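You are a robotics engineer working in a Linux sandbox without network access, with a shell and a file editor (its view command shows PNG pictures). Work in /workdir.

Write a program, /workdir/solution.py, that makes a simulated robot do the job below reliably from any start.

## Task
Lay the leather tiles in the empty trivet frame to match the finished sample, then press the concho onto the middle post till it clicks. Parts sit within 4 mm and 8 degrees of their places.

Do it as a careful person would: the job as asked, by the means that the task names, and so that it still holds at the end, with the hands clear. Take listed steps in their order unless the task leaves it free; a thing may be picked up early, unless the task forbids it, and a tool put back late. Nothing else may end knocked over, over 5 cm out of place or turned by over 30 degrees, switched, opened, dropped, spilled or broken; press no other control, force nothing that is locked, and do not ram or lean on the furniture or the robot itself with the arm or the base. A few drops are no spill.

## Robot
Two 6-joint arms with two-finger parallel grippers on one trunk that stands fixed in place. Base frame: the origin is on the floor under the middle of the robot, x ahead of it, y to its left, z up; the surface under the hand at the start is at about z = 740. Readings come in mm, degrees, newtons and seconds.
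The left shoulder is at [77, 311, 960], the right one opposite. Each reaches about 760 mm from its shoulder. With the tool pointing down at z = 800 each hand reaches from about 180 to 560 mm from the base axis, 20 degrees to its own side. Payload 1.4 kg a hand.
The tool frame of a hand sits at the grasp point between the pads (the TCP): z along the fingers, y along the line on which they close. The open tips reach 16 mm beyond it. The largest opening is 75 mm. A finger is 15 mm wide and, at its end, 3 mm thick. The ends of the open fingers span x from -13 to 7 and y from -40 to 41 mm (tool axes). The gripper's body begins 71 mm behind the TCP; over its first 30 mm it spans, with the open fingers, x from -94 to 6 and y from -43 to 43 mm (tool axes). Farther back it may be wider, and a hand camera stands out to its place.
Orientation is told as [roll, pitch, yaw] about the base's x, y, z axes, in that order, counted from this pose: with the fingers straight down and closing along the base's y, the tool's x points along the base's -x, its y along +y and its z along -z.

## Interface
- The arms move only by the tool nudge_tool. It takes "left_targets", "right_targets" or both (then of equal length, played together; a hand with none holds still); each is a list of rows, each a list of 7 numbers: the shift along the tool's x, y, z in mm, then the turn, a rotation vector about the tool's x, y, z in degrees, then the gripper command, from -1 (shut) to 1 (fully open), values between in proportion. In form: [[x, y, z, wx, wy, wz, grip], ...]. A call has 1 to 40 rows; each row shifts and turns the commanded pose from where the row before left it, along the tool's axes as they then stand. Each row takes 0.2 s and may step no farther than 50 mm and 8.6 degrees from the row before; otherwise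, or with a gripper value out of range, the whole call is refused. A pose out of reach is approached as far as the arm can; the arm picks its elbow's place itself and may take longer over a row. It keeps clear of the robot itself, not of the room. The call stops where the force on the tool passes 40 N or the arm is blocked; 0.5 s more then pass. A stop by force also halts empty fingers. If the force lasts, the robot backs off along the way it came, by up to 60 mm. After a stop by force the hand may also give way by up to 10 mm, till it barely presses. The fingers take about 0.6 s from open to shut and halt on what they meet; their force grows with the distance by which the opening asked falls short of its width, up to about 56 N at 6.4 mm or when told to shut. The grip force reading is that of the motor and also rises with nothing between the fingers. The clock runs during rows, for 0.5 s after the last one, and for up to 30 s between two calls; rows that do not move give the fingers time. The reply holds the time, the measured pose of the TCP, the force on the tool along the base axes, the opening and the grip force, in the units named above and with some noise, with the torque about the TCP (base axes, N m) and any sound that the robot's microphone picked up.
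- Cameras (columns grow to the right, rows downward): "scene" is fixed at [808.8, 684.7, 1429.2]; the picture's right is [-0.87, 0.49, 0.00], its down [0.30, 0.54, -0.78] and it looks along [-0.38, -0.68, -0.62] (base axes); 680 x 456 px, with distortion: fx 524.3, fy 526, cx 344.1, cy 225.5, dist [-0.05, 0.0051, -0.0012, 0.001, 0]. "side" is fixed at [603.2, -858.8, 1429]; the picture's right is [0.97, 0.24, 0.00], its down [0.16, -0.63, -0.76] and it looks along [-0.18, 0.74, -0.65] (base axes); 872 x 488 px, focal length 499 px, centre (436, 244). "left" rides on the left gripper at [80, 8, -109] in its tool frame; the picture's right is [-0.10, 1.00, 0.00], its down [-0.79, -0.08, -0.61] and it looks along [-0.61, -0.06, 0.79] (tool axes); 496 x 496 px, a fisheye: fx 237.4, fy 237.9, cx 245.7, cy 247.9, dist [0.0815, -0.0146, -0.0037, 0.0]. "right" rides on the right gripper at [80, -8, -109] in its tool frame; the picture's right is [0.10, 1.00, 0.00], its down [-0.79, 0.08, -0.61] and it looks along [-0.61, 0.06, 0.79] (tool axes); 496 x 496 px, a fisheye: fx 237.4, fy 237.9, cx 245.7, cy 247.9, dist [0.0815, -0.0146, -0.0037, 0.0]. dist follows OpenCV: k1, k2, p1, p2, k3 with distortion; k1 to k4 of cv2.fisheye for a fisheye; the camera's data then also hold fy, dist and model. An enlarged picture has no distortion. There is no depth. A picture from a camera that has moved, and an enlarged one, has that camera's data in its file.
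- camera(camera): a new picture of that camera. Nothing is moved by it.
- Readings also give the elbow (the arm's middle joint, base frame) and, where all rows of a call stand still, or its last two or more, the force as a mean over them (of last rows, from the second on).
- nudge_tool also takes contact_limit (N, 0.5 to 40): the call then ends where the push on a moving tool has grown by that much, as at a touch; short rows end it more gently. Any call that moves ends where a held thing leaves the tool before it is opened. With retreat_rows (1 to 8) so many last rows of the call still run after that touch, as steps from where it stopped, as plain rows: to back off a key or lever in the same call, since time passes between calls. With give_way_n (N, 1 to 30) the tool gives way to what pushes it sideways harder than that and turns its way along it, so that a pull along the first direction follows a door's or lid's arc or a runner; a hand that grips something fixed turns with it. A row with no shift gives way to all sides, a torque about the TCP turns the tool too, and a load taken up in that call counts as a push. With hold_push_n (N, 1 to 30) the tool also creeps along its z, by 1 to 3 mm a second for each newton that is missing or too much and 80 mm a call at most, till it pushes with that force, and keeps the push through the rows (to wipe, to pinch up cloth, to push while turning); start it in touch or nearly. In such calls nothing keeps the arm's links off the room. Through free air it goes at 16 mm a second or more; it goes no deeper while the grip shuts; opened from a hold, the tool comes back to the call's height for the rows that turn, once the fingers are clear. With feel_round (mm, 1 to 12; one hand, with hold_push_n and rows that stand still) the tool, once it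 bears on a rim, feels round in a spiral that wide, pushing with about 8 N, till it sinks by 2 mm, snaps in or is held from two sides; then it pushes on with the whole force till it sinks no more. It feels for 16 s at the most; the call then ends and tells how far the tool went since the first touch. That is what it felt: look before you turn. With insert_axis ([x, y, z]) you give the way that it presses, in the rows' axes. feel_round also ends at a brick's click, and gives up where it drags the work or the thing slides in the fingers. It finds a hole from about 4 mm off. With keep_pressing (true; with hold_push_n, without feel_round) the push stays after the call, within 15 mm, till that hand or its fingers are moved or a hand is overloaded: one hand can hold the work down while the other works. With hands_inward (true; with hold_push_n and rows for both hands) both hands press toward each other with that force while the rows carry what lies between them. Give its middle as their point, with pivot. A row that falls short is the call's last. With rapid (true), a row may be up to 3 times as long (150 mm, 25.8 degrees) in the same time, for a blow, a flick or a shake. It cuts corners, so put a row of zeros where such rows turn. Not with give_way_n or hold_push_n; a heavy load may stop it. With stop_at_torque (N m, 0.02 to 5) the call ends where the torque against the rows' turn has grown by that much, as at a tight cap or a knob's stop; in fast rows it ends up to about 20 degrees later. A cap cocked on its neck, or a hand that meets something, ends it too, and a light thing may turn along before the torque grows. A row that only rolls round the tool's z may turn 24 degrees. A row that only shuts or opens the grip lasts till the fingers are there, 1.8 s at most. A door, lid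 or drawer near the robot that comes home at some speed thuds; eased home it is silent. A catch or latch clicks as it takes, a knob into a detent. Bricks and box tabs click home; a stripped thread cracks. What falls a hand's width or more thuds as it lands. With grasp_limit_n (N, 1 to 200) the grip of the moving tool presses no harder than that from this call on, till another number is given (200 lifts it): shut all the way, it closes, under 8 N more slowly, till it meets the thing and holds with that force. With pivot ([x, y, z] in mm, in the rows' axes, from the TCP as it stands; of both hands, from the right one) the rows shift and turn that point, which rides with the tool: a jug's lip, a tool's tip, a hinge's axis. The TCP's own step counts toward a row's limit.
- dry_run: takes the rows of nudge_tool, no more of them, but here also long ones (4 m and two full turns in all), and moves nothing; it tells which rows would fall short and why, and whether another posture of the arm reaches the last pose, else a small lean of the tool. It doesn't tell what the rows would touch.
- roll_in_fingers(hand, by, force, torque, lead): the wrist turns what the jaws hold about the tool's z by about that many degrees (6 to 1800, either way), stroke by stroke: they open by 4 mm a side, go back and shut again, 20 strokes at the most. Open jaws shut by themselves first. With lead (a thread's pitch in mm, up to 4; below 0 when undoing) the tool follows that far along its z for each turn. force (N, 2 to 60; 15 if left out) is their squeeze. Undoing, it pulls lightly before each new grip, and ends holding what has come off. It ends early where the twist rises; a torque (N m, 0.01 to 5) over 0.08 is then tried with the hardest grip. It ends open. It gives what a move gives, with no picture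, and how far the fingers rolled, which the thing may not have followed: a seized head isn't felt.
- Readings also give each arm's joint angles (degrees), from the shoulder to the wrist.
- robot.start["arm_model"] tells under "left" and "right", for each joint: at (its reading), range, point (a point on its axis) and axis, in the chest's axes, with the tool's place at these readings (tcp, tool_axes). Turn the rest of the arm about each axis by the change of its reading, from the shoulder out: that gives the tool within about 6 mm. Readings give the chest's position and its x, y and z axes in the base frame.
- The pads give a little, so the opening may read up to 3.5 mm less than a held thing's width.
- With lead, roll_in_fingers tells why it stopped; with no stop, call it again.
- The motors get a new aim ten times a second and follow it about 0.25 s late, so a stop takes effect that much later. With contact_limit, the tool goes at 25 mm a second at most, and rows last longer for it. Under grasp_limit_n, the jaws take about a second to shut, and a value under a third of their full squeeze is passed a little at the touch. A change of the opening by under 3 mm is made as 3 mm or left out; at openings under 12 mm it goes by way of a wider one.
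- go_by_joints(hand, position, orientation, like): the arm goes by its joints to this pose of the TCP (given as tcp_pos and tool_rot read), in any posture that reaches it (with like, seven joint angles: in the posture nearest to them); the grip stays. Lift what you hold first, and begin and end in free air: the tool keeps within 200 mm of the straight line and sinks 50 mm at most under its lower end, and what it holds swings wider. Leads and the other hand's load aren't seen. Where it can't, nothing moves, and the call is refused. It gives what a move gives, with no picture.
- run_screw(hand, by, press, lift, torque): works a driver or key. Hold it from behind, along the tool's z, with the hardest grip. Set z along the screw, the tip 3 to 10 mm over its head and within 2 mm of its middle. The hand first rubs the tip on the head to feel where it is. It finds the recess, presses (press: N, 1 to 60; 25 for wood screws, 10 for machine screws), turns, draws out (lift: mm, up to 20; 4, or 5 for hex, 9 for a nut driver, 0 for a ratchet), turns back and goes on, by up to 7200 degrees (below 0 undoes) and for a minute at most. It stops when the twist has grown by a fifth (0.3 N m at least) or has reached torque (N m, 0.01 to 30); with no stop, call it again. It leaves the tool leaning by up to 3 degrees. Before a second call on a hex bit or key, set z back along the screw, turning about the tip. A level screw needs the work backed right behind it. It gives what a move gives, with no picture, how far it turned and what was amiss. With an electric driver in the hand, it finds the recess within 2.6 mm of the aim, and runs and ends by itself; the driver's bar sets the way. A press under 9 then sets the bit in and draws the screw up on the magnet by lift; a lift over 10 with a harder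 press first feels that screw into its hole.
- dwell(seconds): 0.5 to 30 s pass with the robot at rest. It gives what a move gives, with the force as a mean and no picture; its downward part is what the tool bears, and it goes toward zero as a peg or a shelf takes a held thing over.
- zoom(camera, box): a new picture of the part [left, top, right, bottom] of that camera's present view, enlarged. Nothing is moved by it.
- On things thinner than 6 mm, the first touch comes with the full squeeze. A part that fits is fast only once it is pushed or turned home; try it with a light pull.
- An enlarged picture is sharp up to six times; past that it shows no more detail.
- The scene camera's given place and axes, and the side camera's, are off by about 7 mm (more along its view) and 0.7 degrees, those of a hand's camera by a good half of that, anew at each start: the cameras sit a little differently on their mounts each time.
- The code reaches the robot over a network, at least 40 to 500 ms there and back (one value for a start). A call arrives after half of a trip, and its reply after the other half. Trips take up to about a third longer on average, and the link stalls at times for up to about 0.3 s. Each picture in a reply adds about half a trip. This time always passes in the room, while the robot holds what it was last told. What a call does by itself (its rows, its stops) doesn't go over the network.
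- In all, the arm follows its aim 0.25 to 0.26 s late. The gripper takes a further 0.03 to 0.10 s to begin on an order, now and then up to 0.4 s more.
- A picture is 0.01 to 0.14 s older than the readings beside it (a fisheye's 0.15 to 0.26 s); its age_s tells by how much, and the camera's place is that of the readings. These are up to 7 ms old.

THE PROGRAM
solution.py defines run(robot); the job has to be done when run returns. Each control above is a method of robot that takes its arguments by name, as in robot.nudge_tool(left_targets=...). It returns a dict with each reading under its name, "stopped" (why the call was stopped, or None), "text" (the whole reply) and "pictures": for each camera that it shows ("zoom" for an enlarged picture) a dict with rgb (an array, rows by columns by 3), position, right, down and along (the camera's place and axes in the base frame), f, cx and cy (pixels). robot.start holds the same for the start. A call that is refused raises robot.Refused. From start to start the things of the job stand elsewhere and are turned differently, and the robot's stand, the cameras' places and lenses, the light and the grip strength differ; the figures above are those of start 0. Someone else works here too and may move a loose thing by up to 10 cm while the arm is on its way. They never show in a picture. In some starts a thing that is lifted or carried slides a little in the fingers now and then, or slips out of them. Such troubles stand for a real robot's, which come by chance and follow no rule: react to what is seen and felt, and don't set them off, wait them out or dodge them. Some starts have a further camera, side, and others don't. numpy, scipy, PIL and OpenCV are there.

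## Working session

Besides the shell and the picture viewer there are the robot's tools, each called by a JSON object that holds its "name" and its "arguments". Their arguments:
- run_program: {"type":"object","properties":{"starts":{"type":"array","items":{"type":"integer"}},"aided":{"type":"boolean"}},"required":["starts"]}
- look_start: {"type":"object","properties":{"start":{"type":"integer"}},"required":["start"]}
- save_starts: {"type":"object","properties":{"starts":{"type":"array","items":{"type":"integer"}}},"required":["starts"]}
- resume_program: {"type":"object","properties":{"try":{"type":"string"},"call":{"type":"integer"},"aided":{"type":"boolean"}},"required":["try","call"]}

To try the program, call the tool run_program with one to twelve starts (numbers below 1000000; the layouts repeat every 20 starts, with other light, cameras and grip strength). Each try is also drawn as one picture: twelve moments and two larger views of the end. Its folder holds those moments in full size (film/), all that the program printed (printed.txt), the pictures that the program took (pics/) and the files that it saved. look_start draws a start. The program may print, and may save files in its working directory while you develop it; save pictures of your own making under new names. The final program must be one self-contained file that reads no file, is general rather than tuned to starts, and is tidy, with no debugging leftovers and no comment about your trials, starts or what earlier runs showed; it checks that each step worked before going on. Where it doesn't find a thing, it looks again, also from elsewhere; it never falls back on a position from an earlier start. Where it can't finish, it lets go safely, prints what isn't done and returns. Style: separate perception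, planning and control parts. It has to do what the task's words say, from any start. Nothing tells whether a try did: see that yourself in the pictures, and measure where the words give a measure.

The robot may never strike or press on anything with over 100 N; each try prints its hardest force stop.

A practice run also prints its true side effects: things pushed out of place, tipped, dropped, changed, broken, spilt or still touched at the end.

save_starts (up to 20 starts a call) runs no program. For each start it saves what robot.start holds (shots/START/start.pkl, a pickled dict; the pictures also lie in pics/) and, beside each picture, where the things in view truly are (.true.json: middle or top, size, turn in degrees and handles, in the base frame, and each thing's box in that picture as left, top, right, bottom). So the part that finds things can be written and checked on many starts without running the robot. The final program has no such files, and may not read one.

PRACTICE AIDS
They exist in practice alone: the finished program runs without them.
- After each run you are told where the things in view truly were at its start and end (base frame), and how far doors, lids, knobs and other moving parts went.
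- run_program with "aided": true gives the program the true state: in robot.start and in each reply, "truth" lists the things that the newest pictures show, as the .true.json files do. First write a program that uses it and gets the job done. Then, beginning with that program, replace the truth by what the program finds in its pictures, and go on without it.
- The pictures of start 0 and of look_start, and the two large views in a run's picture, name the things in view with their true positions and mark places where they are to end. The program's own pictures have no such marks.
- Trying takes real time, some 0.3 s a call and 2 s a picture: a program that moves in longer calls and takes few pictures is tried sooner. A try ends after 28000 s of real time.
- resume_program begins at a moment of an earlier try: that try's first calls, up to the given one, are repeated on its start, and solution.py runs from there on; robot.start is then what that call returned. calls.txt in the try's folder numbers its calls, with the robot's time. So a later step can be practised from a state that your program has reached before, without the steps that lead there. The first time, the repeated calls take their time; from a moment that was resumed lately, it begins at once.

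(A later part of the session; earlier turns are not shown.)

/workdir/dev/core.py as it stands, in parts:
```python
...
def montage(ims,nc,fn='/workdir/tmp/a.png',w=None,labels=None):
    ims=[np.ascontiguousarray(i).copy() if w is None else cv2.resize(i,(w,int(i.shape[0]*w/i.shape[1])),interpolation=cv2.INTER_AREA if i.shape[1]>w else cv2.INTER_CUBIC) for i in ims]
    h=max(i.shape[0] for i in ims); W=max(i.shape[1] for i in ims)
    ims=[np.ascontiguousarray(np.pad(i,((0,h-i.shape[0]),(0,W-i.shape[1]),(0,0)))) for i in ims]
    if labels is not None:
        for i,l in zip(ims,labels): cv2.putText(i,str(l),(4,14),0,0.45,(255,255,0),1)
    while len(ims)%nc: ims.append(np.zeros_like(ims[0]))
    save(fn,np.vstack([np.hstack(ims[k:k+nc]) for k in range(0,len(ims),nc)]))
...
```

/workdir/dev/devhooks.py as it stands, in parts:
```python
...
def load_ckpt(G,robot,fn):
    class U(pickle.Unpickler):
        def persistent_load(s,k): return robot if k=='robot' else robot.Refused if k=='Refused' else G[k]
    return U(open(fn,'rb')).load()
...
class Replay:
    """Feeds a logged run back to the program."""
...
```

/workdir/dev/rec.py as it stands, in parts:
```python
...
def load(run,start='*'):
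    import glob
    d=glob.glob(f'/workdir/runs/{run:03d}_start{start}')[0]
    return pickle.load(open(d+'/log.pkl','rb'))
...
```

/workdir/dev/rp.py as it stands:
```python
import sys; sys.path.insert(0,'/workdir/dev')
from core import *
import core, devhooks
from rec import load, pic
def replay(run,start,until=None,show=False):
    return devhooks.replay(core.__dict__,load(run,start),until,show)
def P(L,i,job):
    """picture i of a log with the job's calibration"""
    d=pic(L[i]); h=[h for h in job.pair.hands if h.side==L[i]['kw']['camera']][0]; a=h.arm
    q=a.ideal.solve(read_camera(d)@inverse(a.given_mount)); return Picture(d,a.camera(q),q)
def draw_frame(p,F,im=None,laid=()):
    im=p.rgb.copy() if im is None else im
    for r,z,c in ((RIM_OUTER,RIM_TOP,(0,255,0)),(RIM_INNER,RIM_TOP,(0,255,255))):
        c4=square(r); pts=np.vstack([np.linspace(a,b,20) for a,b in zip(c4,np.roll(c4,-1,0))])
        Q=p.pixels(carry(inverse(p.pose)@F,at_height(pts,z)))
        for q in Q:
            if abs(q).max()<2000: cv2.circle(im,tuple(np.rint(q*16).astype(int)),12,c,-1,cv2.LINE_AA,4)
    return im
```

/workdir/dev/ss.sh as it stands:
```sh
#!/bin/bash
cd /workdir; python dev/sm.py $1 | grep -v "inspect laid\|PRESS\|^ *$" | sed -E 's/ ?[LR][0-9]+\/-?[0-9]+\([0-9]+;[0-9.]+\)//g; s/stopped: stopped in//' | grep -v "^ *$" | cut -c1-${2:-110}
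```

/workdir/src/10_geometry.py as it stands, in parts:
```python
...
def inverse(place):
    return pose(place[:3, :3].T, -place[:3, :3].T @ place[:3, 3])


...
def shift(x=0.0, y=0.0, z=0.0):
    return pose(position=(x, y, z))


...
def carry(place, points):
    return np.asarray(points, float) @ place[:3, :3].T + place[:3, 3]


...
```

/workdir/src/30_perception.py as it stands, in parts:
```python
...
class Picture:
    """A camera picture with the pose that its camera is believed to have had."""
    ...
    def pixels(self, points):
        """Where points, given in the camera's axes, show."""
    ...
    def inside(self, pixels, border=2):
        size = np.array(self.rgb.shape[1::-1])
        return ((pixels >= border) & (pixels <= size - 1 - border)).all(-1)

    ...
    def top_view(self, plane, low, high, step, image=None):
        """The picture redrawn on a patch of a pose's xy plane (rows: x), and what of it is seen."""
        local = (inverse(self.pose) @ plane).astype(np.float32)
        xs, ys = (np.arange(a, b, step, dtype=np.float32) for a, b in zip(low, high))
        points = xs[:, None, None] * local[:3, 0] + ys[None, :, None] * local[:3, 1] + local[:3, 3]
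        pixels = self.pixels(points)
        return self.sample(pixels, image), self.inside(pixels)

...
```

View /workdir/tmp/b.png

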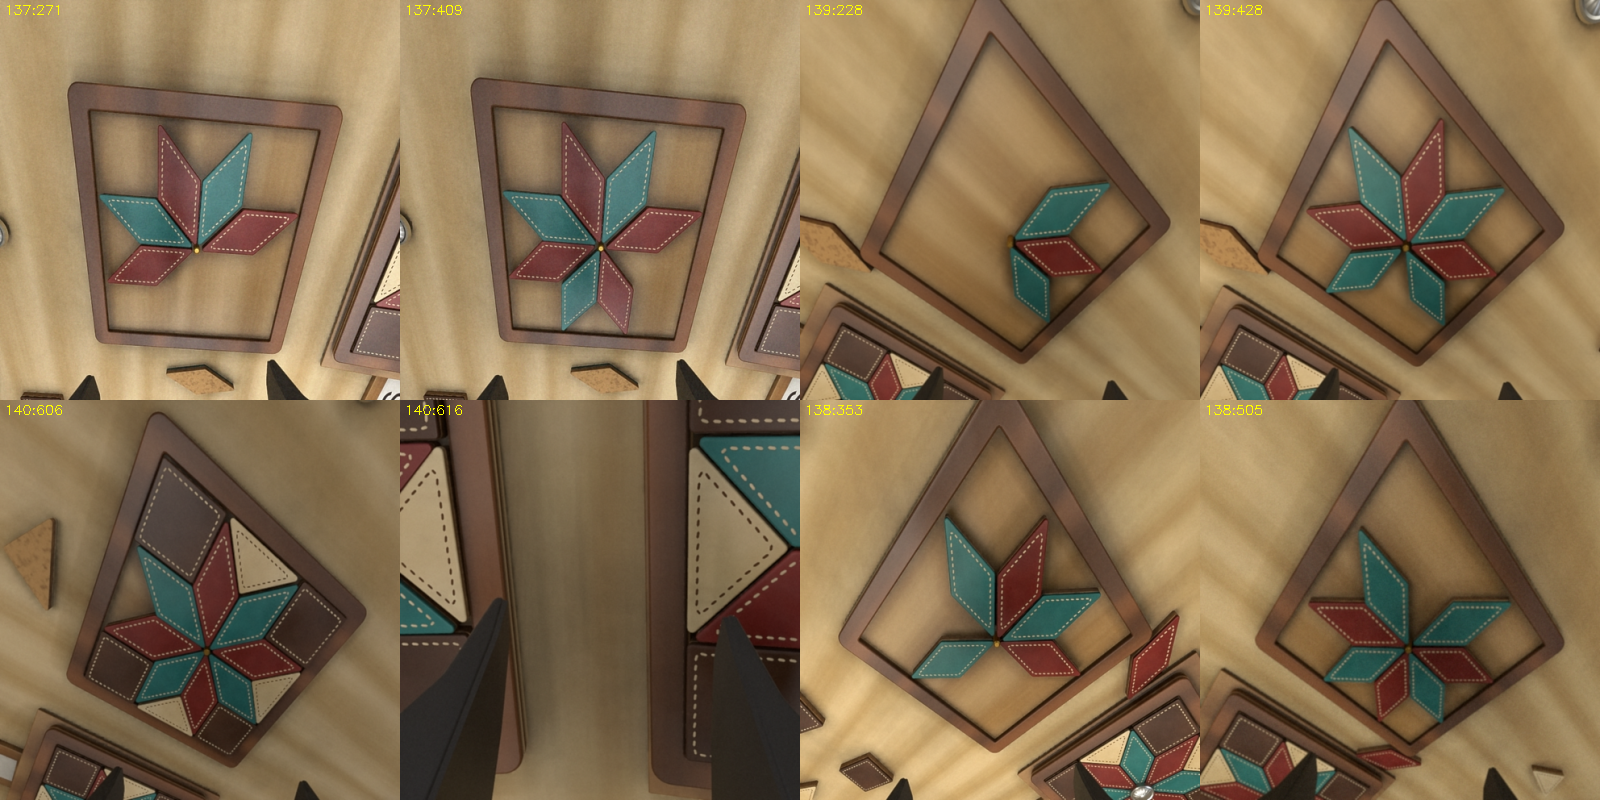

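View /workdir/tmp/a.png

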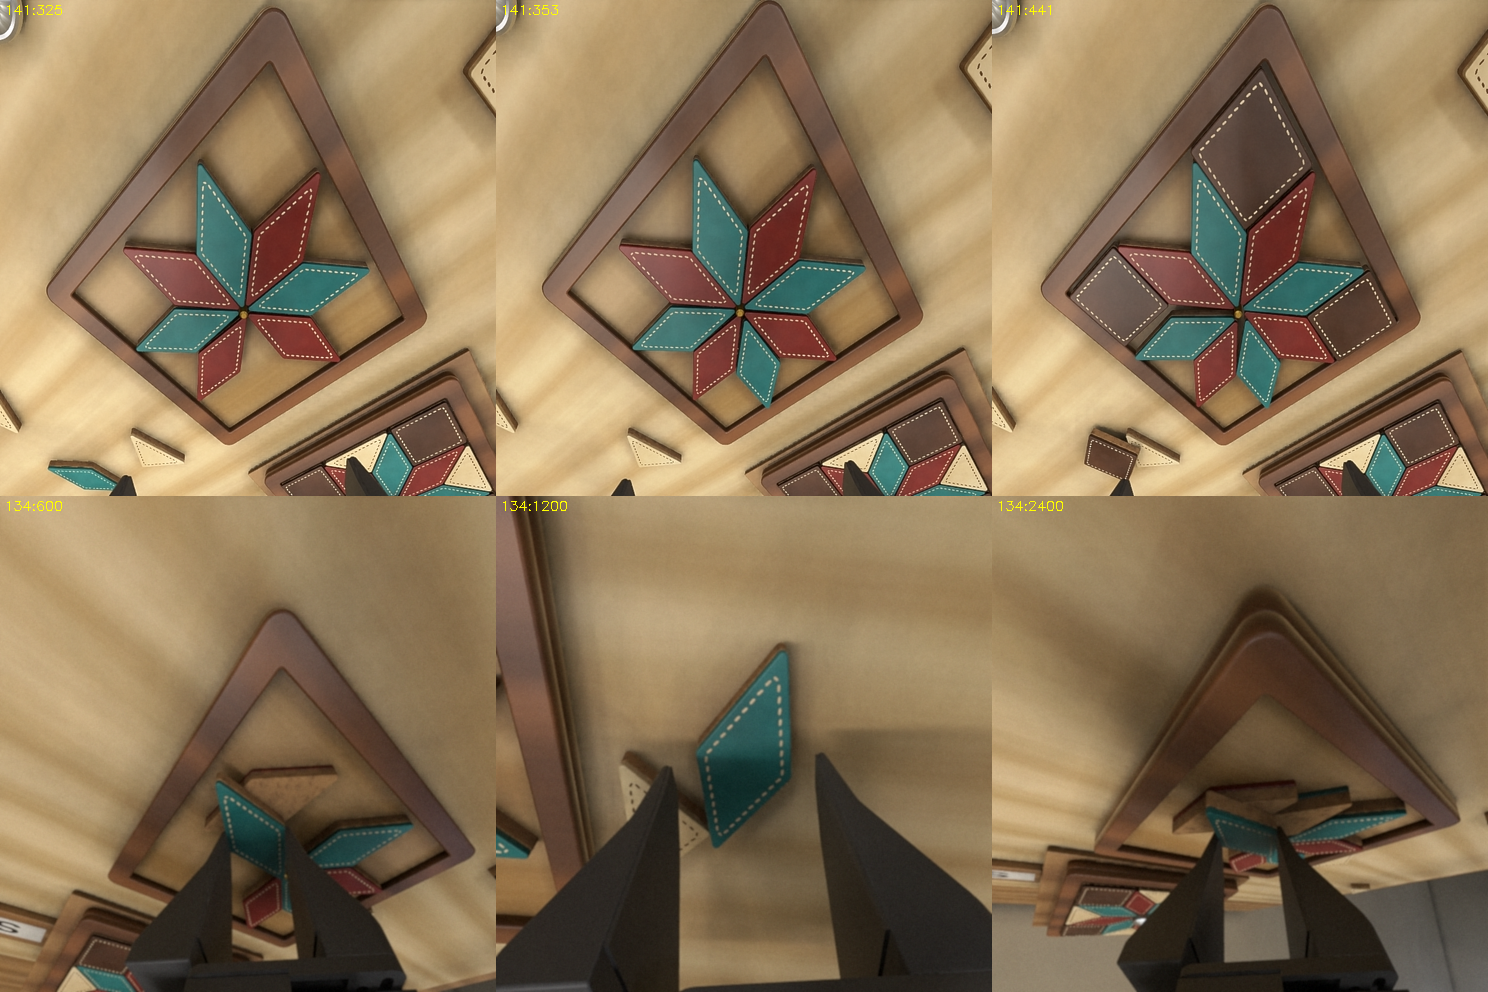

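```bash
cd /workdir && for s in 134 135; do echo == $s; grep -E "SETBACK|NOTE (DROP|survey|inspect|straighten)" runs/029_start$s/trace.txt | grep -v "forced drop" | cut -c1-150 | sed -E 's/(NOTE survey [0-9]+).*/\1/; s/stopped: stopped in//; s/; the commanded.*//' | head -32; done; echo;  grep -E "SETBACK|NOTE (DROP|survey|inspect|straighten)" runs/029_start138/trace.txt | head -12 | cut -c1-150; cat dev/tr.py
```

```text
== 134
[114] NOTE DROP diamond [38. 17. 13.] None
[121] NOTE inspect laid 1 worst 1.8 mm 4.6 deg loose 16 strays []
[216] NOTE DROP diamond [-39. -18.  33.] None
[223] NOTE inspect laid 4 worst 2.2 mm 0.9 deg loose 12 strays []
[278] SETBACK the tile does not get between its neighbours
[292] NOTE inspect laid 4 worst 2.2 mm 0.9 deg loose 12 strays []
[347] SETBACK the tile does not get between its neighbours
[360] NOTE inspect laid 4 worst 2.2 mm 0.9 deg loose 12 strays []
[413] SETBACK the tile does not get between its neighbours
[426] NOTE inspect laid 4 worst 2.2 mm 0.9 deg loose 12 strays [('triangle', '24.7 119.9 -8.3', 0)]
[447] NOTE DROP diamond [ 159. -351.   67.] None
[472] NOTE DROP diamond [-17. -41.  91.] None
[479] NOTE inspect laid 3 worst 2.1 mm 0.9 deg loose 13 strays [('diamond', '-15.5 37.6 0.4', 4), ('diamond', '-12.5 -45.7 11.4', 1)]
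[533] SETBACK the tile does not get between its neighbours
[545] NOTE inspect laid 4 worst 2.2 mm 0.8 deg loose 12 strays []
[559] SETBACK the diamond is not where it should be
[559] SETBACK the diamond has moved
[614] SETBACK the tile does not get between its neighbours
[626] NOTE inspect laid 4 worst 2.2 mm 0.9 deg loose 12 strays [('triangle', '23.3 119.8 -8.3', 1)]
[646] NOTE DROP diamond [-14. -28.  40.] None
[653] NOTE inspect laid 4 worst 2.2 mm 1.0 deg loose 11 strays []
[714] SETBACK the tile does not get between its neighbours
[727] NOTE inspect laid 4 worst 2.6 mm 0.3 deg loose 11 strays [('triangle', '24.3 119.8 -8.0', 1)]
[789] SETBACK the tile does not get between its neighbours
[801] NOTE inspect laid 4 worst 3.8 mm 0.4 deg loose 11 strays []
[855] SETBACK the tile does not get between its neighbours
[867] NOTE inspect laid 4 worst 3.8 mm 0.3 deg loose 11 strays [('triangle', '23.7 119.5 -8.5', 0)]
[923] SETBACK the tile does not get between its neighbours
[935] NOTE inspect laid 4 worst 3.9 mm 0.4 deg loose 12 strays []
[958] NOTE DROP diamond [-16. -40.  15.] None
[972] NOTE inspect laid 4 worst 3.8 mm 0.3 deg loose 12 strays []
[1027] SETBACK the tile does not get between its neighbours
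== 135
[246] NOTE DROP diamond [-124.  245.   56.] None
[292] SETBACK the right hand  row 10 (right hand): the held thing left the tool
[308] NOTE DROP diamond [-17. -38.  24.] None
[316] NOTE inspect laid 6 worst 4.2 mm 1.2 deg loose 10 strays []
[327] NOTE DROP diamond [  31. -129.   51.] None
[334] NOTE inspect laid 6 worst 4.4 mm 1.2 deg loose 9 strays []
[412] NOTE DROP diamond [ 39. -16.  10.] None
[419] NOTE inspect laid 8 worst 3.5 mm 1.4 deg loose 8 strays []
[452] NOTE DROP square [55. 54.  7.] None
[459] NOTE inspect laid 9 worst 3.5 mm 1.1 deg loose 7 strays []
[628] NOTE DROP triangle [-68.  -1.  23.] None
[636] NOTE inspect laid 13 worst 3.2 mm 0.5 deg loose 3 strays [('triangle', '-65.4 3.5 6.6', 20), ('triangle', '65.1 1.7 -2.7', 0)]
[646] SETBACK the triangle is not where it should be
[646] SETBACK the triangle has moved
[649] NOTE inspect laid 13 worst 3.3 mm 0.6 deg loose 3 strays [('triangle', '-65.3 3.3 6.4', 19), ('triangle', '65.3 1.7 -3.0', 1)]
[661] SETBACK the triangle is not where it should be
[661] SETBACK the triangle has moved
[664] NOTE inspect laid 13 worst 3.3 mm 0.6 deg loose 4 strays [('triangle', '-65.4 3.4 6.9', 20), ('triangle', '46.2 11.2 31.1', 2), ('triangle', '65
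[668] SETBACK the triangle is not where it should be
[668] SETBACK the triangle has moved
[671] NOTE inspect laid 14 worst 3.6 mm 1.4 deg loose 2 strays [('triangle', '-65.4 3.4 6.6', 20)]
[678] SETBACK the triangle has moved
[681] NOTE inspect laid 13 worst 3.4 mm 0.6 deg loose 3 strays [('triangle', '-65.4 3.3 6.1', 19), ('triangle', '65.6 1.6 -3.7', 0)]
[715] SETBACK the triangle has moved
[718] NOTE inspect laid 14 worst 3.3 mm 0.9 deg loose 2 strays [('triangle', '65.5 1.5 -3.5', 1)]
[731] NOTE DROP triangle [  1. -68.  14.] None
[738] NOTE inspect laid 15 worst 2.4 mm 0.9 deg loose 1 strays [('triangle', '65.2 1.7 -3.0', 1)]
[804] NOTE survey 1
[807] NOTE inspect laid 16 worst 2.4 mm 1.2 deg loose 0 strays []
[818] NOTE DROP concho [ 1.  0. 33.] None
[880] NOTE inspect laid 15 worst 2.7 mm 0.6 deg loose 1 strays [('triangle', '64.9 1.7 -2.3', 1)]

[137] NOTE DROP diamond [ 54. 111.  43.] None
[138] SETBACK forced drop
[144] NOTE inspect laid 1 worst 1.1 mm 0.1 deg loose 15 strays [('diamond', '58.0 120.0 -7.3', 0)]
[148] SETBACK the diamond is not where it should be
[148] SETBACK the diamond has moved
[151] NOTE inspect laid 1 worst 0.9 mm 0.1 deg loose 14 strays []
[184] NOTE DROP diamond [-89. 292.  52.] None
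[185] SETBACK forced drop
[201] NOTE DROP diamond [-29. 168.  52.] None
[202] SETBACK forced drop
[242] NOTE DROP diamond [-27. -27.  42.] None
[243] SETBACK forced drop
"""tr.py RUN START FROM TO: replays and prints the trace"""
import sys; sys.path.insert(0,'/workdir/dev')
from rp import *
import io,contextlib,re
run,s,a,b=int(sys.argv[1]),sys.argv[2],int(sys.argv[3]),int(sys.argv[4])
o=io.StringIO()
with contextlib.redirect_stdout(o): replay(run,s,b,True)
for l in o.getvalue().splitlines():
    m=re.match(r'\[(\d+)\]',l)
    if m and int(m[1])>=a: print(l[:150])
```

```bash
cd /workdir && grep -h -c "" runs/02[0-9]*/trace.txt | wc -l; grep -E "NOTE slid|left the tool|left the fingers" runs/01[5-9]*/trace.txt runs/02[0-9]*/trace.txt | sed -E 's/runs\///; s/\/trace.txt//; s/stopped: stopped in//; s/; the commanded.*//' | cut -c1-130 | head -60; python - <<'P'
import pickle,sys
sys.path.insert(0,'dev')
from rp import *
L=load(29,135)
print(L[0]['r']['arm_model']['left']['range'])
for i in range(288,296):
    l=L[i]; r=l['r']
    print(i,l['name'],r.get('clock'),r.get('right_tcp_pos'),r.get('right_gripper_width'),r.get('right_finger_force'),r.get('stopped'),r.get('heard'))
P
```

```text
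46
017_start0:[395] NOTE slid 1.0 0.0 2.4 -0.2 0.0 -0.4
019_start14:[99] NOTE slid -0.0 0.5 1.0 -6.9 -2.7 -0.0
019_start14:[121] NOTE slid 0.9 -1.0 2.1 6.6 -2.6 -0.1
019_start14:[143] NOTE slid 0.3 0.2 0.7 -6.1 2.6 -0.2
019_start14:[169] NOTE slid -0.0 0.5 1.0 -6.2 2.0 1.2
019_start14:[219] NOTE slid 1.3 0.2 2.6 5.9 1.8 0.3
019_start14:[244] SETBACK the right hand  row 8 (right hand): the held thing left the tool
019_start14:[259] NOTE slid -0.3 0.5 0.5 -6.3 -2.3 0.1
019_start14:[286] NOTE slid 0.0 0.4 1.3 -6.1 2.4 -0.3
019_start14:[310] NOTE slid -0.1 -0.6 0.2 6.7 0.3 -0.1
019_start14:[334] NOTE slid 0.1 0.5 1.4 -7.0 -0.3 -0.0
019_start14:[359] NOTE slid 0.3 -0.3 0.8 6.7 0.1 -0.0
019_start14:[388] NOTE slid -0.7 -0.5 0.8 6.8 0.1 -0.4
019_start14:[471] NOTE slid -0.2 -0.2 1.0 0.2 -7.2 0.5
019_start14:[500] NOTE slid 0.8 -0.2 0.8 -0.1 7.0 0.1
019_start19:[100] NOTE slid -0.0 -0.4 0.7 6.2 2.8 0.2
019_start19:[134] NOTE slid 0.4 -0.7 2.4 6.2 -2.3 -0.4
019_start19:[168] NOTE slid -0.3 0.6 0.2 -6.1 2.6 -0.4
019_start19:[204] NOTE slid 0.2 0.5 0.3 -6.3 2.7 0.4
019_start19:[229] NOTE slid -0.0 -0.4 0.6 6.5 2.7 -0.0
019_start19:[260] NOTE slid -0.4 0.4 1.1 -6.1 -2.6 0.3
019_start19:[291] NOTE slid -0.4 0.3 2.6 -6.0 -2.4 -1.9
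019_start19:[323] NOTE slid 0.6 0.2 0.6 -6.2 2.8 -0.2
019_start19:[348] NOTE slid -0.6 -0.4 1.1 7.1 0.3 0.9
019_start19:[376] NOTE slid -1.3 -0.5 0.0 6.9 0.2 0.1
019_start19:[397] NOTE slid 0.0 0.6 0.5 -6.8 0.1 -0.4
019_start19:[429] NOTE slid -0.3 0.6 -0.2 -7.1 -0.1 0.1
019_start19:[456] NOTE slid -0.1 0.8 0.2 0.1 -6.6 -2.4
019_start19:[500] NOTE slid -0.3 0.1 0.1 0.2 -7.5 0.1
019_start19:[533] NOTE slid -0.2 -0.5 0.2 0.1 -6.8 -0.7
019_start19:[559] NOTE slid -0.2 -0.5 1.0 -0.1 -6.9 0.2
020_start101:[240] NOTE slid 0.2 0.1 -3.3 -0.1 -0.6 -0.0
020_start104:[110] NOTE slid 0.5 -0.3 3.2 -0.3 -0.1 0.1
020_start104:[288] NOTE slid -0.0 0.1 -2.3 0.4 -1.0 0.2
020_start105:[432] NOTE slid 0.2 0.0 2.8 -0.3 -0.1 -0.1
020_start106:[164] SETBACK the left hand  row 10 (left hand): the held thing left the tool
020_start106:[502] NOTE slid 0.3 -1.4 3.1 -0.1 -0.1 0.2
020_start108:[264] NOTE slid -0.3 0.1 2.6 0.4 -0.5 -0.2
020_start110:[464] NOTE slid 0.4 0.3 2.2 -0.0 0.1 0.7
020_start111:[169] NOTE slid 0.2 0.1 -0.2 -2.7 6.3 0.5
020_start111:[181] NOTE slid 0.6 0.2 -0.5 -2.8 6.8 0.1
020_start111:[210] NOTE slid 0.1 0.1 0.2 -3.2 6.3 0.8
020_start111:[259] NOTE slid -0.0 -0.1 2.5 0.9 -0.4 1.6
020_start112:[293] NOTE slid 0.4 -0.1 0.4 -6.1 2.4 -2.0
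020_start112:[437] NOTE slid 0.4 -0.2 0.8 3.6 10.6 0.2
020_start113:[180] NOTE slid 0.4 -0.3 2.9 -0.0 -0.4 0.0
020_start113:[349] NOTE slid 0.4 -0.0 3.0 0.6 0.4 0.3
022_start101:[232] NOTE slid 0.2 0.1 0.1 -2.3 5.8 0.2
022_start101:[260] NOTE slid 0.2 0.1 -0.0 -2.8 7.0 0.6
022_start101:[291] NOTE slid 0.3 0.2 -0.2 -1.6 5.4 0.9
022_start101:[325] NOTE slid 0.3 0.1 0.3 -1.6 4.2 0.0
022_start101:[351] NOTE slid 0.7 0.2 -0.2 -1.2 6.9 -0.1
022_start101:[419] NOTE slid 0.3 0.1 0.1 -0.7 4.8 0.9
022_start101:[428] NOTE slid 0.1 -0.0 0.2 -0.5 4.3 0.4
022_start101:[501] NOTE slid 0.0 0.0 -0.1 -2.3 6.5 0.5
022_start101:[516] NOTE slid 0.3 0.0 -0.3 -2.3 6.6 0.1
022_start114:[376] NOTE slid 0.3 0.0 -0.6 0.1 -4.5 -0.0
022_start116:[122] SETBACK the left hand  row 4 (left hand): the held thing left the tool
023_start120:[463] SETBACK the right hand  row 24 (right hand): the held thing left the tool
023_start123:[194] SETBACK the right hand  row 8 (right hand): the held thing left the tool
[[-148.0, 173.0], [-88.0, 118.0], [0.0, 0.0], [2.0, 175.0], [-88.0, 88.0], [2.0, 178.0], [-118.0, 118.0]]
288 zoom None None None None None None
289 nudge_tool 449.8 [510.8, -262.7, 771.3] 45.0 0.0 None None
290 zoom None None None None None None
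291 nudge_tool 453.0 [511.1, -262.6, 771.3] 30.1 16.6 None None
292 nudge_tool 455.9 [499.0, -157.3, 820.9] 12.1 0.1 stopped in row 10 (right hand): the held thing left the tool; the commanded pose is now the measured one None
293 nudge_tool 457.2 [498.3, -157.7, 820.2] 0.3 0.1 None None
294 nudge_tool 458.4 [499.6, -157.0, 822.0] 6.5 0.1 None None
295 nudge_tool 460.3 [500.5, -156.6, 843.9] 6.5 0.1 None None
```

```bash
cd /workdir && cat dev/rp.py dev/core.py dev/rec.py | head -120; cat dev/ed.py
```

```text
import sys; sys.path.insert(0,'/workdir/dev')
from core import *
import core, devhooks
from rec import load, pic
def replay(run,start,until=None,show=False):
    return devhooks.replay(core.__dict__,load(run,start),until,show)
def P(L,i,job):
    """picture i of a log with the job's calibration"""
    d=pic(L[i]); h=[h for h in job.pair.hands if h.side==L[i]['kw']['camera']][0]; a=h.arm
    q=a.ideal.solve(read_camera(d)@inverse(a.given_mount)); return Picture(d,a.camera(q),q)
def draw_frame(p,F,im=None,laid=()):
    im=p.rgb.copy() if im is None else im
    for r,z,c in ((RIM_OUTER,RIM_TOP,(0,255,0)),(RIM_INNER,RIM_TOP,(0,255,255))):
        c4=square(r); pts=np.vstack([np.linspace(a,b,20) for a,b in zip(c4,np.roll(c4,-1,0))])
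        Q=p.pixels(carry(inverse(p.pose)@F,at_height(pts,z)))
        for q in Q:
            if abs(q).max()<2000: cv2.circle(im,tuple(np.rint(q*16).astype(int)),12,c,-1,cv2.LINE_AA,4)
    return im
import glob,sys,pickle,time,json
for _f in sorted(glob.glob('/workdir/src/*.py')):
    exec(compile(open(_f).read(),_f,'exec'))
np.set_printoptions(suppress=True,precision=2,linewidth=200)
def campose(p):
    U,_,V=np.linalg.svd(np.array([p['right'],p['down'],p['along']]).T); return pose(U@V,p['position'])
def save(fn,rgb): cv2.imwrite(fn,np.ascontiguousarray(rgb[...,::-1]))
def montage(ims,nc,fn='/workdir/tmp/a.png',w=None,labels=None):
    ims=[np.ascontiguousarray(i).copy() if w is None else cv2.resize(i,(w,int(i.shape[0]*w/i.shape[1])),interpolation=cv2.INTER_AREA if i.shape[1]>w else cv2.INTER_CUBIC) for i in ims]
    h=max(i.shape[0] for i in ims); W=max(i.shape[1] for i in ims)
    ims=[np.ascontiguousarray(np.pad(i,((0,h-i.shape[0]),(0,W-i.shape[1]),(0,0)))) for i in ims]
    if labels is not None:
        for i,l in zip(ims,labels): cv2.putText(i,str(l),(4,14),0,0.45,(255,255,0),1)
    while len(ims)%nc: ims.append(np.zeros_like(ims[0]))
    save(fn,np.vstack([np.hstack(ims[k:k+nc]) for k in range(0,len(ims),nc)]))
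def draw(pic,st=None,tiles=()):
    im=pic.rgb.copy()
    if st is not None and len(st):
        for p,t in zip(pic.pixels(st.rays),st.thread): cv2.circle(im,tuple(np.rint(p).astype(int)),1,(0,255,0) if t>0 else (0,0,255),-1)
    for t in tiles:
        P=pic.pixels(carry(inverse(pic.pose)@t.pose,at_height(t.shape.outline)))
        cv2.polylines(im,[np.rint(P*16).astype(np.int32)],True,(255,0,255),1,cv2.LINE_AA,4)
    return im
def truth(s):
    th={}
    for f in glob.glob(f'/workdir/shots/{s%20}/pics/*.true.json'):
        for t in json.load(open(f))['things']: th[tuple(t['centre'])]=t
    return list(th.values())
import pickle, numpy as np, cv2, time
class Rec:
    """Logs every call of the robot (dev only)."""
    def __init__(s,robot,pics=True):
        s._r=robot; s.start=robot.start; s.Refused=robot.Refused; s.log=[dict(name='start',kw={},r=s._slim(robot.start),tag='')]; s.tag=''; s.extra={}; s.truth=robot.start.get('truth')
    def _slim(s,r):
        r=dict(r)
        if r.get('pictures'):
            r['pictures']={k:{**p,'rgb':cv2.imencode('.png',np.asarray(p['rgb']),[cv2.IMWRITE_PNG_COMPRESSION,1])[1]} for k,p in r['pictures'].items()}
        return r
    def __getattr__(s,name):
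        f=getattr(s._r,name)
        def call(**kw):
            r=f(**kw); s.log.append(dict(name=name,kw=kw,r=s._slim(r),tag=s.tag,**s.extra))
            if r.get('truth'): s.truth=r['truth']
            return r
        return call
    def note(s,**kw): s.log[-1].update(kw)
    def done(s): pickle.dump(s.log,open('log.pkl','wb'))
def load(run,start='*'):
    import glob
    d=glob.glob(f'/workdir/runs/{run:03d}_start{start}')[0]
    return pickle.load(open(d+'/log.pkl','rb'))
def pic(l,name=None):
    P=l['r']['pictures']; p=dict(P[name] if name else list(P.values())[0]); p['rgb']=cv2.imdecode(p['rgb'],1); return p
def sub(p,a,b,n=1):
    p='/workdir/'+{'g':'src/10_geometry.py','a':'src/20_arm.py','p':'src/30_perception.py','l':'src/40_planning.py','c':'src/50_control.py'}.get(p,p)
    s=open(p).read(); assert s.count(a)>=1,(p,a); open(p,'w').write(s.replace(a,b) if n==0 else s.replace(a,b,n))
def span(p,a,b,new):
    p='/workdir/'+{'g':'src/10_geometry.py','a':'src/20_arm.py','p':'src/30_perception.py','l':'src/40_planning.py','c':'src/50_control.py'}.get(p,p)
    s=open(p).read(); i=s.index(a); j=s.index(b,i+1); open(p,'w').write(s[:i]+new+s[j:])
```

```bash
cd /workdir && cat > tmp/k1.py <<'E'
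import sys; sys.path.insert(0,'/workdir/dev')
from rp import *
# collect pictures showing flipped tiles, with calibrated camera poses
out=[]
for s,until in ((137,620),(139,640),(140,900),(134,500)):
    L=load(29,s)
    job=devhooks.replay(core.__dict__,L,98,False) if 0 else None
    import glob,re
    ck=sorted(glob.glob(f'runs/029_start{s}/ckpt_*.pkl'),key=lambda f:int(re.findall(r'\d+',f)[-1]))
    ck=[c for c in ck if int(re.findall(r'\d+',c)[-1])<=until][-1]
    R=devhooks.Replay(L)
    job=devhooks.load_ckpt(core.__dict__,R,ck)[0]
    T={}
    for i,l in enumerate(L[:until]):
        if l['name']!='zoom': continue
        fl=[t for t in l['r'].get('truth',[]) if t.get('tilt',0)>150]
        p=P(L,i,job)
        vis=[t for t in fl if p.inside(p.pixels(carry(inverse(p.pose),np.array([t['centre']]))),25).all()]
        if i>230: out.append((s,i,p,vis,job.bench.frame.pose,job.bench.sample))
    print(s,ck,sum(1 for o in out if o[0]==s and o[3]))
pickle.dump([(s,i,p.__dict__,v,f,sm) for s,i,p,v,f,sm in out],open('tmp/cork.pkl','wb'))
ims=[];lab=[]
for s in (137,139,140,134):
    O=[o for o in out if o[0]==s and o[3]]
    for o in O[::max(len(O)//8,1)][:8]:
        t=o[3][0]; v,_=o[2].top_view(shift(*t['centre'][:2],t['foot_top_z'][1]),[-55,-55],[55,55],0.55); ims.append(v); lab.append(f'{s}:{o[1]}')
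montage(ims,8,labels=lab)
E
python tmp/k1.py
```

```text
137 runs/029_start137/ckpt_613.pkl 39
139 runs/029_start139/ckpt_630.pkl 44
140 runs/029_start140/ckpt_834.pkl 18
134 runs/029_start134/ckpt_489.pkl 75
```

View /workdir/tmp/a.png

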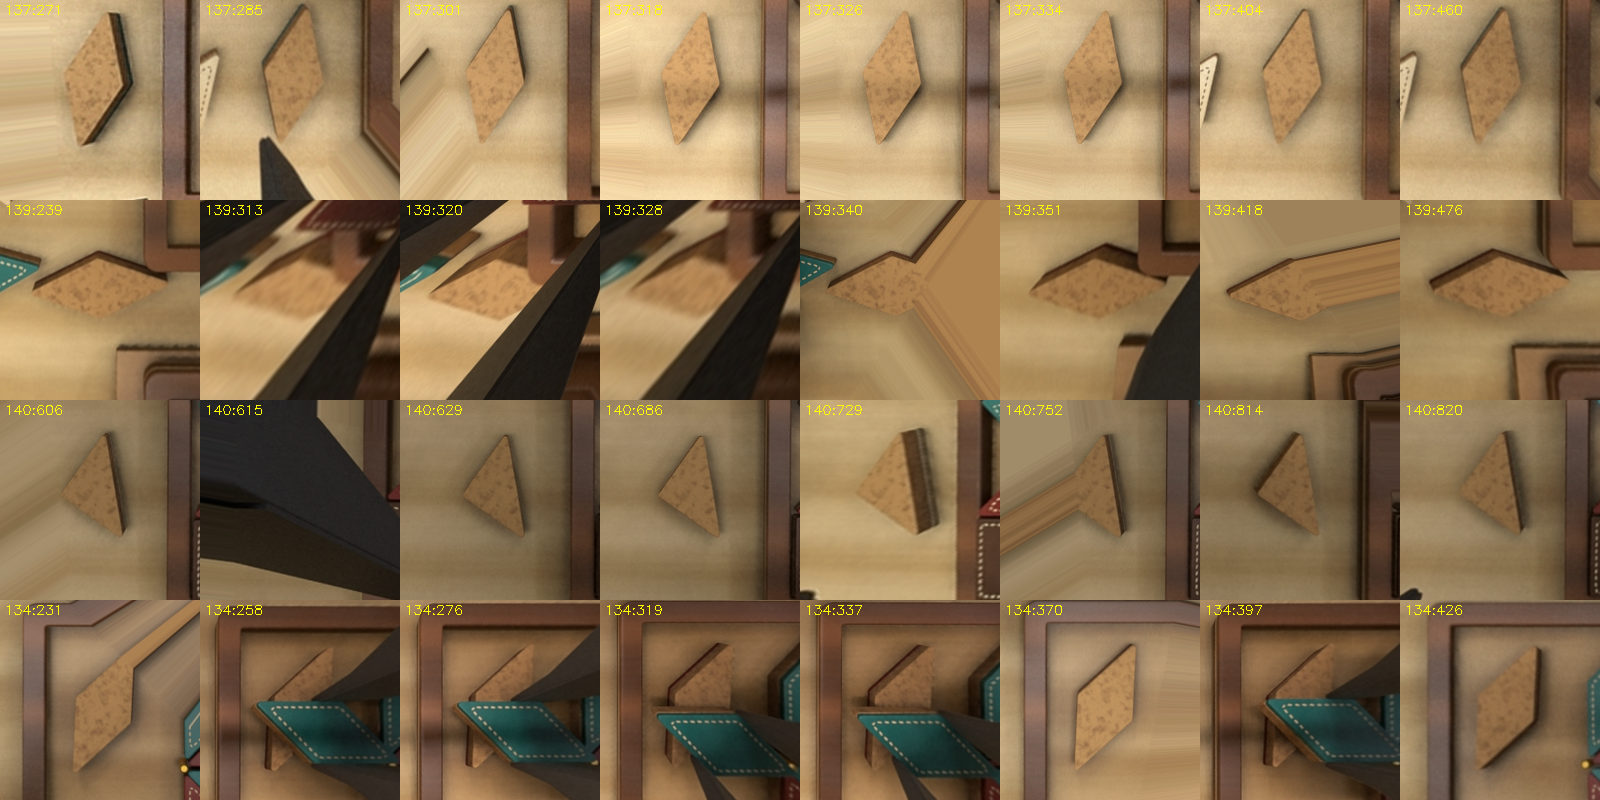

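```bash
cd /workdir && cat > tmp/k2.py <<'E'
import sys; sys.path.insert(0,'/workdir/dev')
from rp import *
def loadc():
    D={}
    for s,i,d,v,f,sm in pickle.load(open('/workdir/tmp/cork.pkl','rb')):
        p=Picture.__new__(Picture); p.__dict__=d; D[s,i]=(p,v,f,sm)
    return D
if __name__=='__main__':
  D=loadc(); ims=[]
  for k in ((137,271),(139,476),(140,606),(134,426)):
    p,v,f,sm=D[k]; t=v[0]
    view,seen=p.top_view(shift(*t['centre'][:2],t['foot_top_z'][1]),[-100,-100],[100,100],0.5)
    lg=np.log(cv2.GaussianBlur(view.astype(np.float32),(0,0),1.5)+8)
    red=lg[...,0]-lg[...,1]; sat=lg[...,1]-lg[...,2]
    g=np.log(view.astype(np.float32)@np.float32([.35,.5,.15])+8)
    g=cv2.GaussianBlur(g,(0,0),1.3)
    xx,yy,xy=cv2.Sobel(g,-1,2,0),cv2.Sobel(g,-1,0,2),cv2.Sobel(g,-1,1,1)
    lo=(xx+yy)/2-np.hypot((xx-yy)/2,xy)
    sp=cv2.blur(np.clip(lo,0,0.03),(13,13))
    print(k,[(a[190:210,190:210].mean().round(3),a[190:210,120:130].mean().round(3)) for a in (red,sat,sp*100)])
    c=lambda a,l,h:cv2.applyColorMap(np.uint8(np.clip((a-l)/(h-l),0,1)*255),cv2.COLORMAP_TURBO)[...,::-1]
    ims+=[view,c(red,0,0.5),c(sat,0,0.7),c(sp,0,0.004)]
  montage(ims,4,w=330)
E
python tmp/k2.py
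```

```text
(137, 271) [(np.float32(0.246), np.float32(0.157)), (np.float32(0.391), np.float32(0.305)), (np.float32(0.379), np.float32(0.009))]
(139, 476) [(np.float32(0.289), np.float32(0.212)), (np.float32(0.456), np.float32(0.406)), (np.float32(0.229), np.float32(0.078))]
(140, 606) [(np.float32(0.258), np.float32(0.18)), (np.float32(0.419), np.float32(0.351)), (np.float32(0.169), np.float32(0.008))]
(134, 426) [(np.float32(0.28), np.float32(0.204)), (np.float32(0.407), np.float32(0.146)), (np.float32(0.188), np.float32(0.116))]
```

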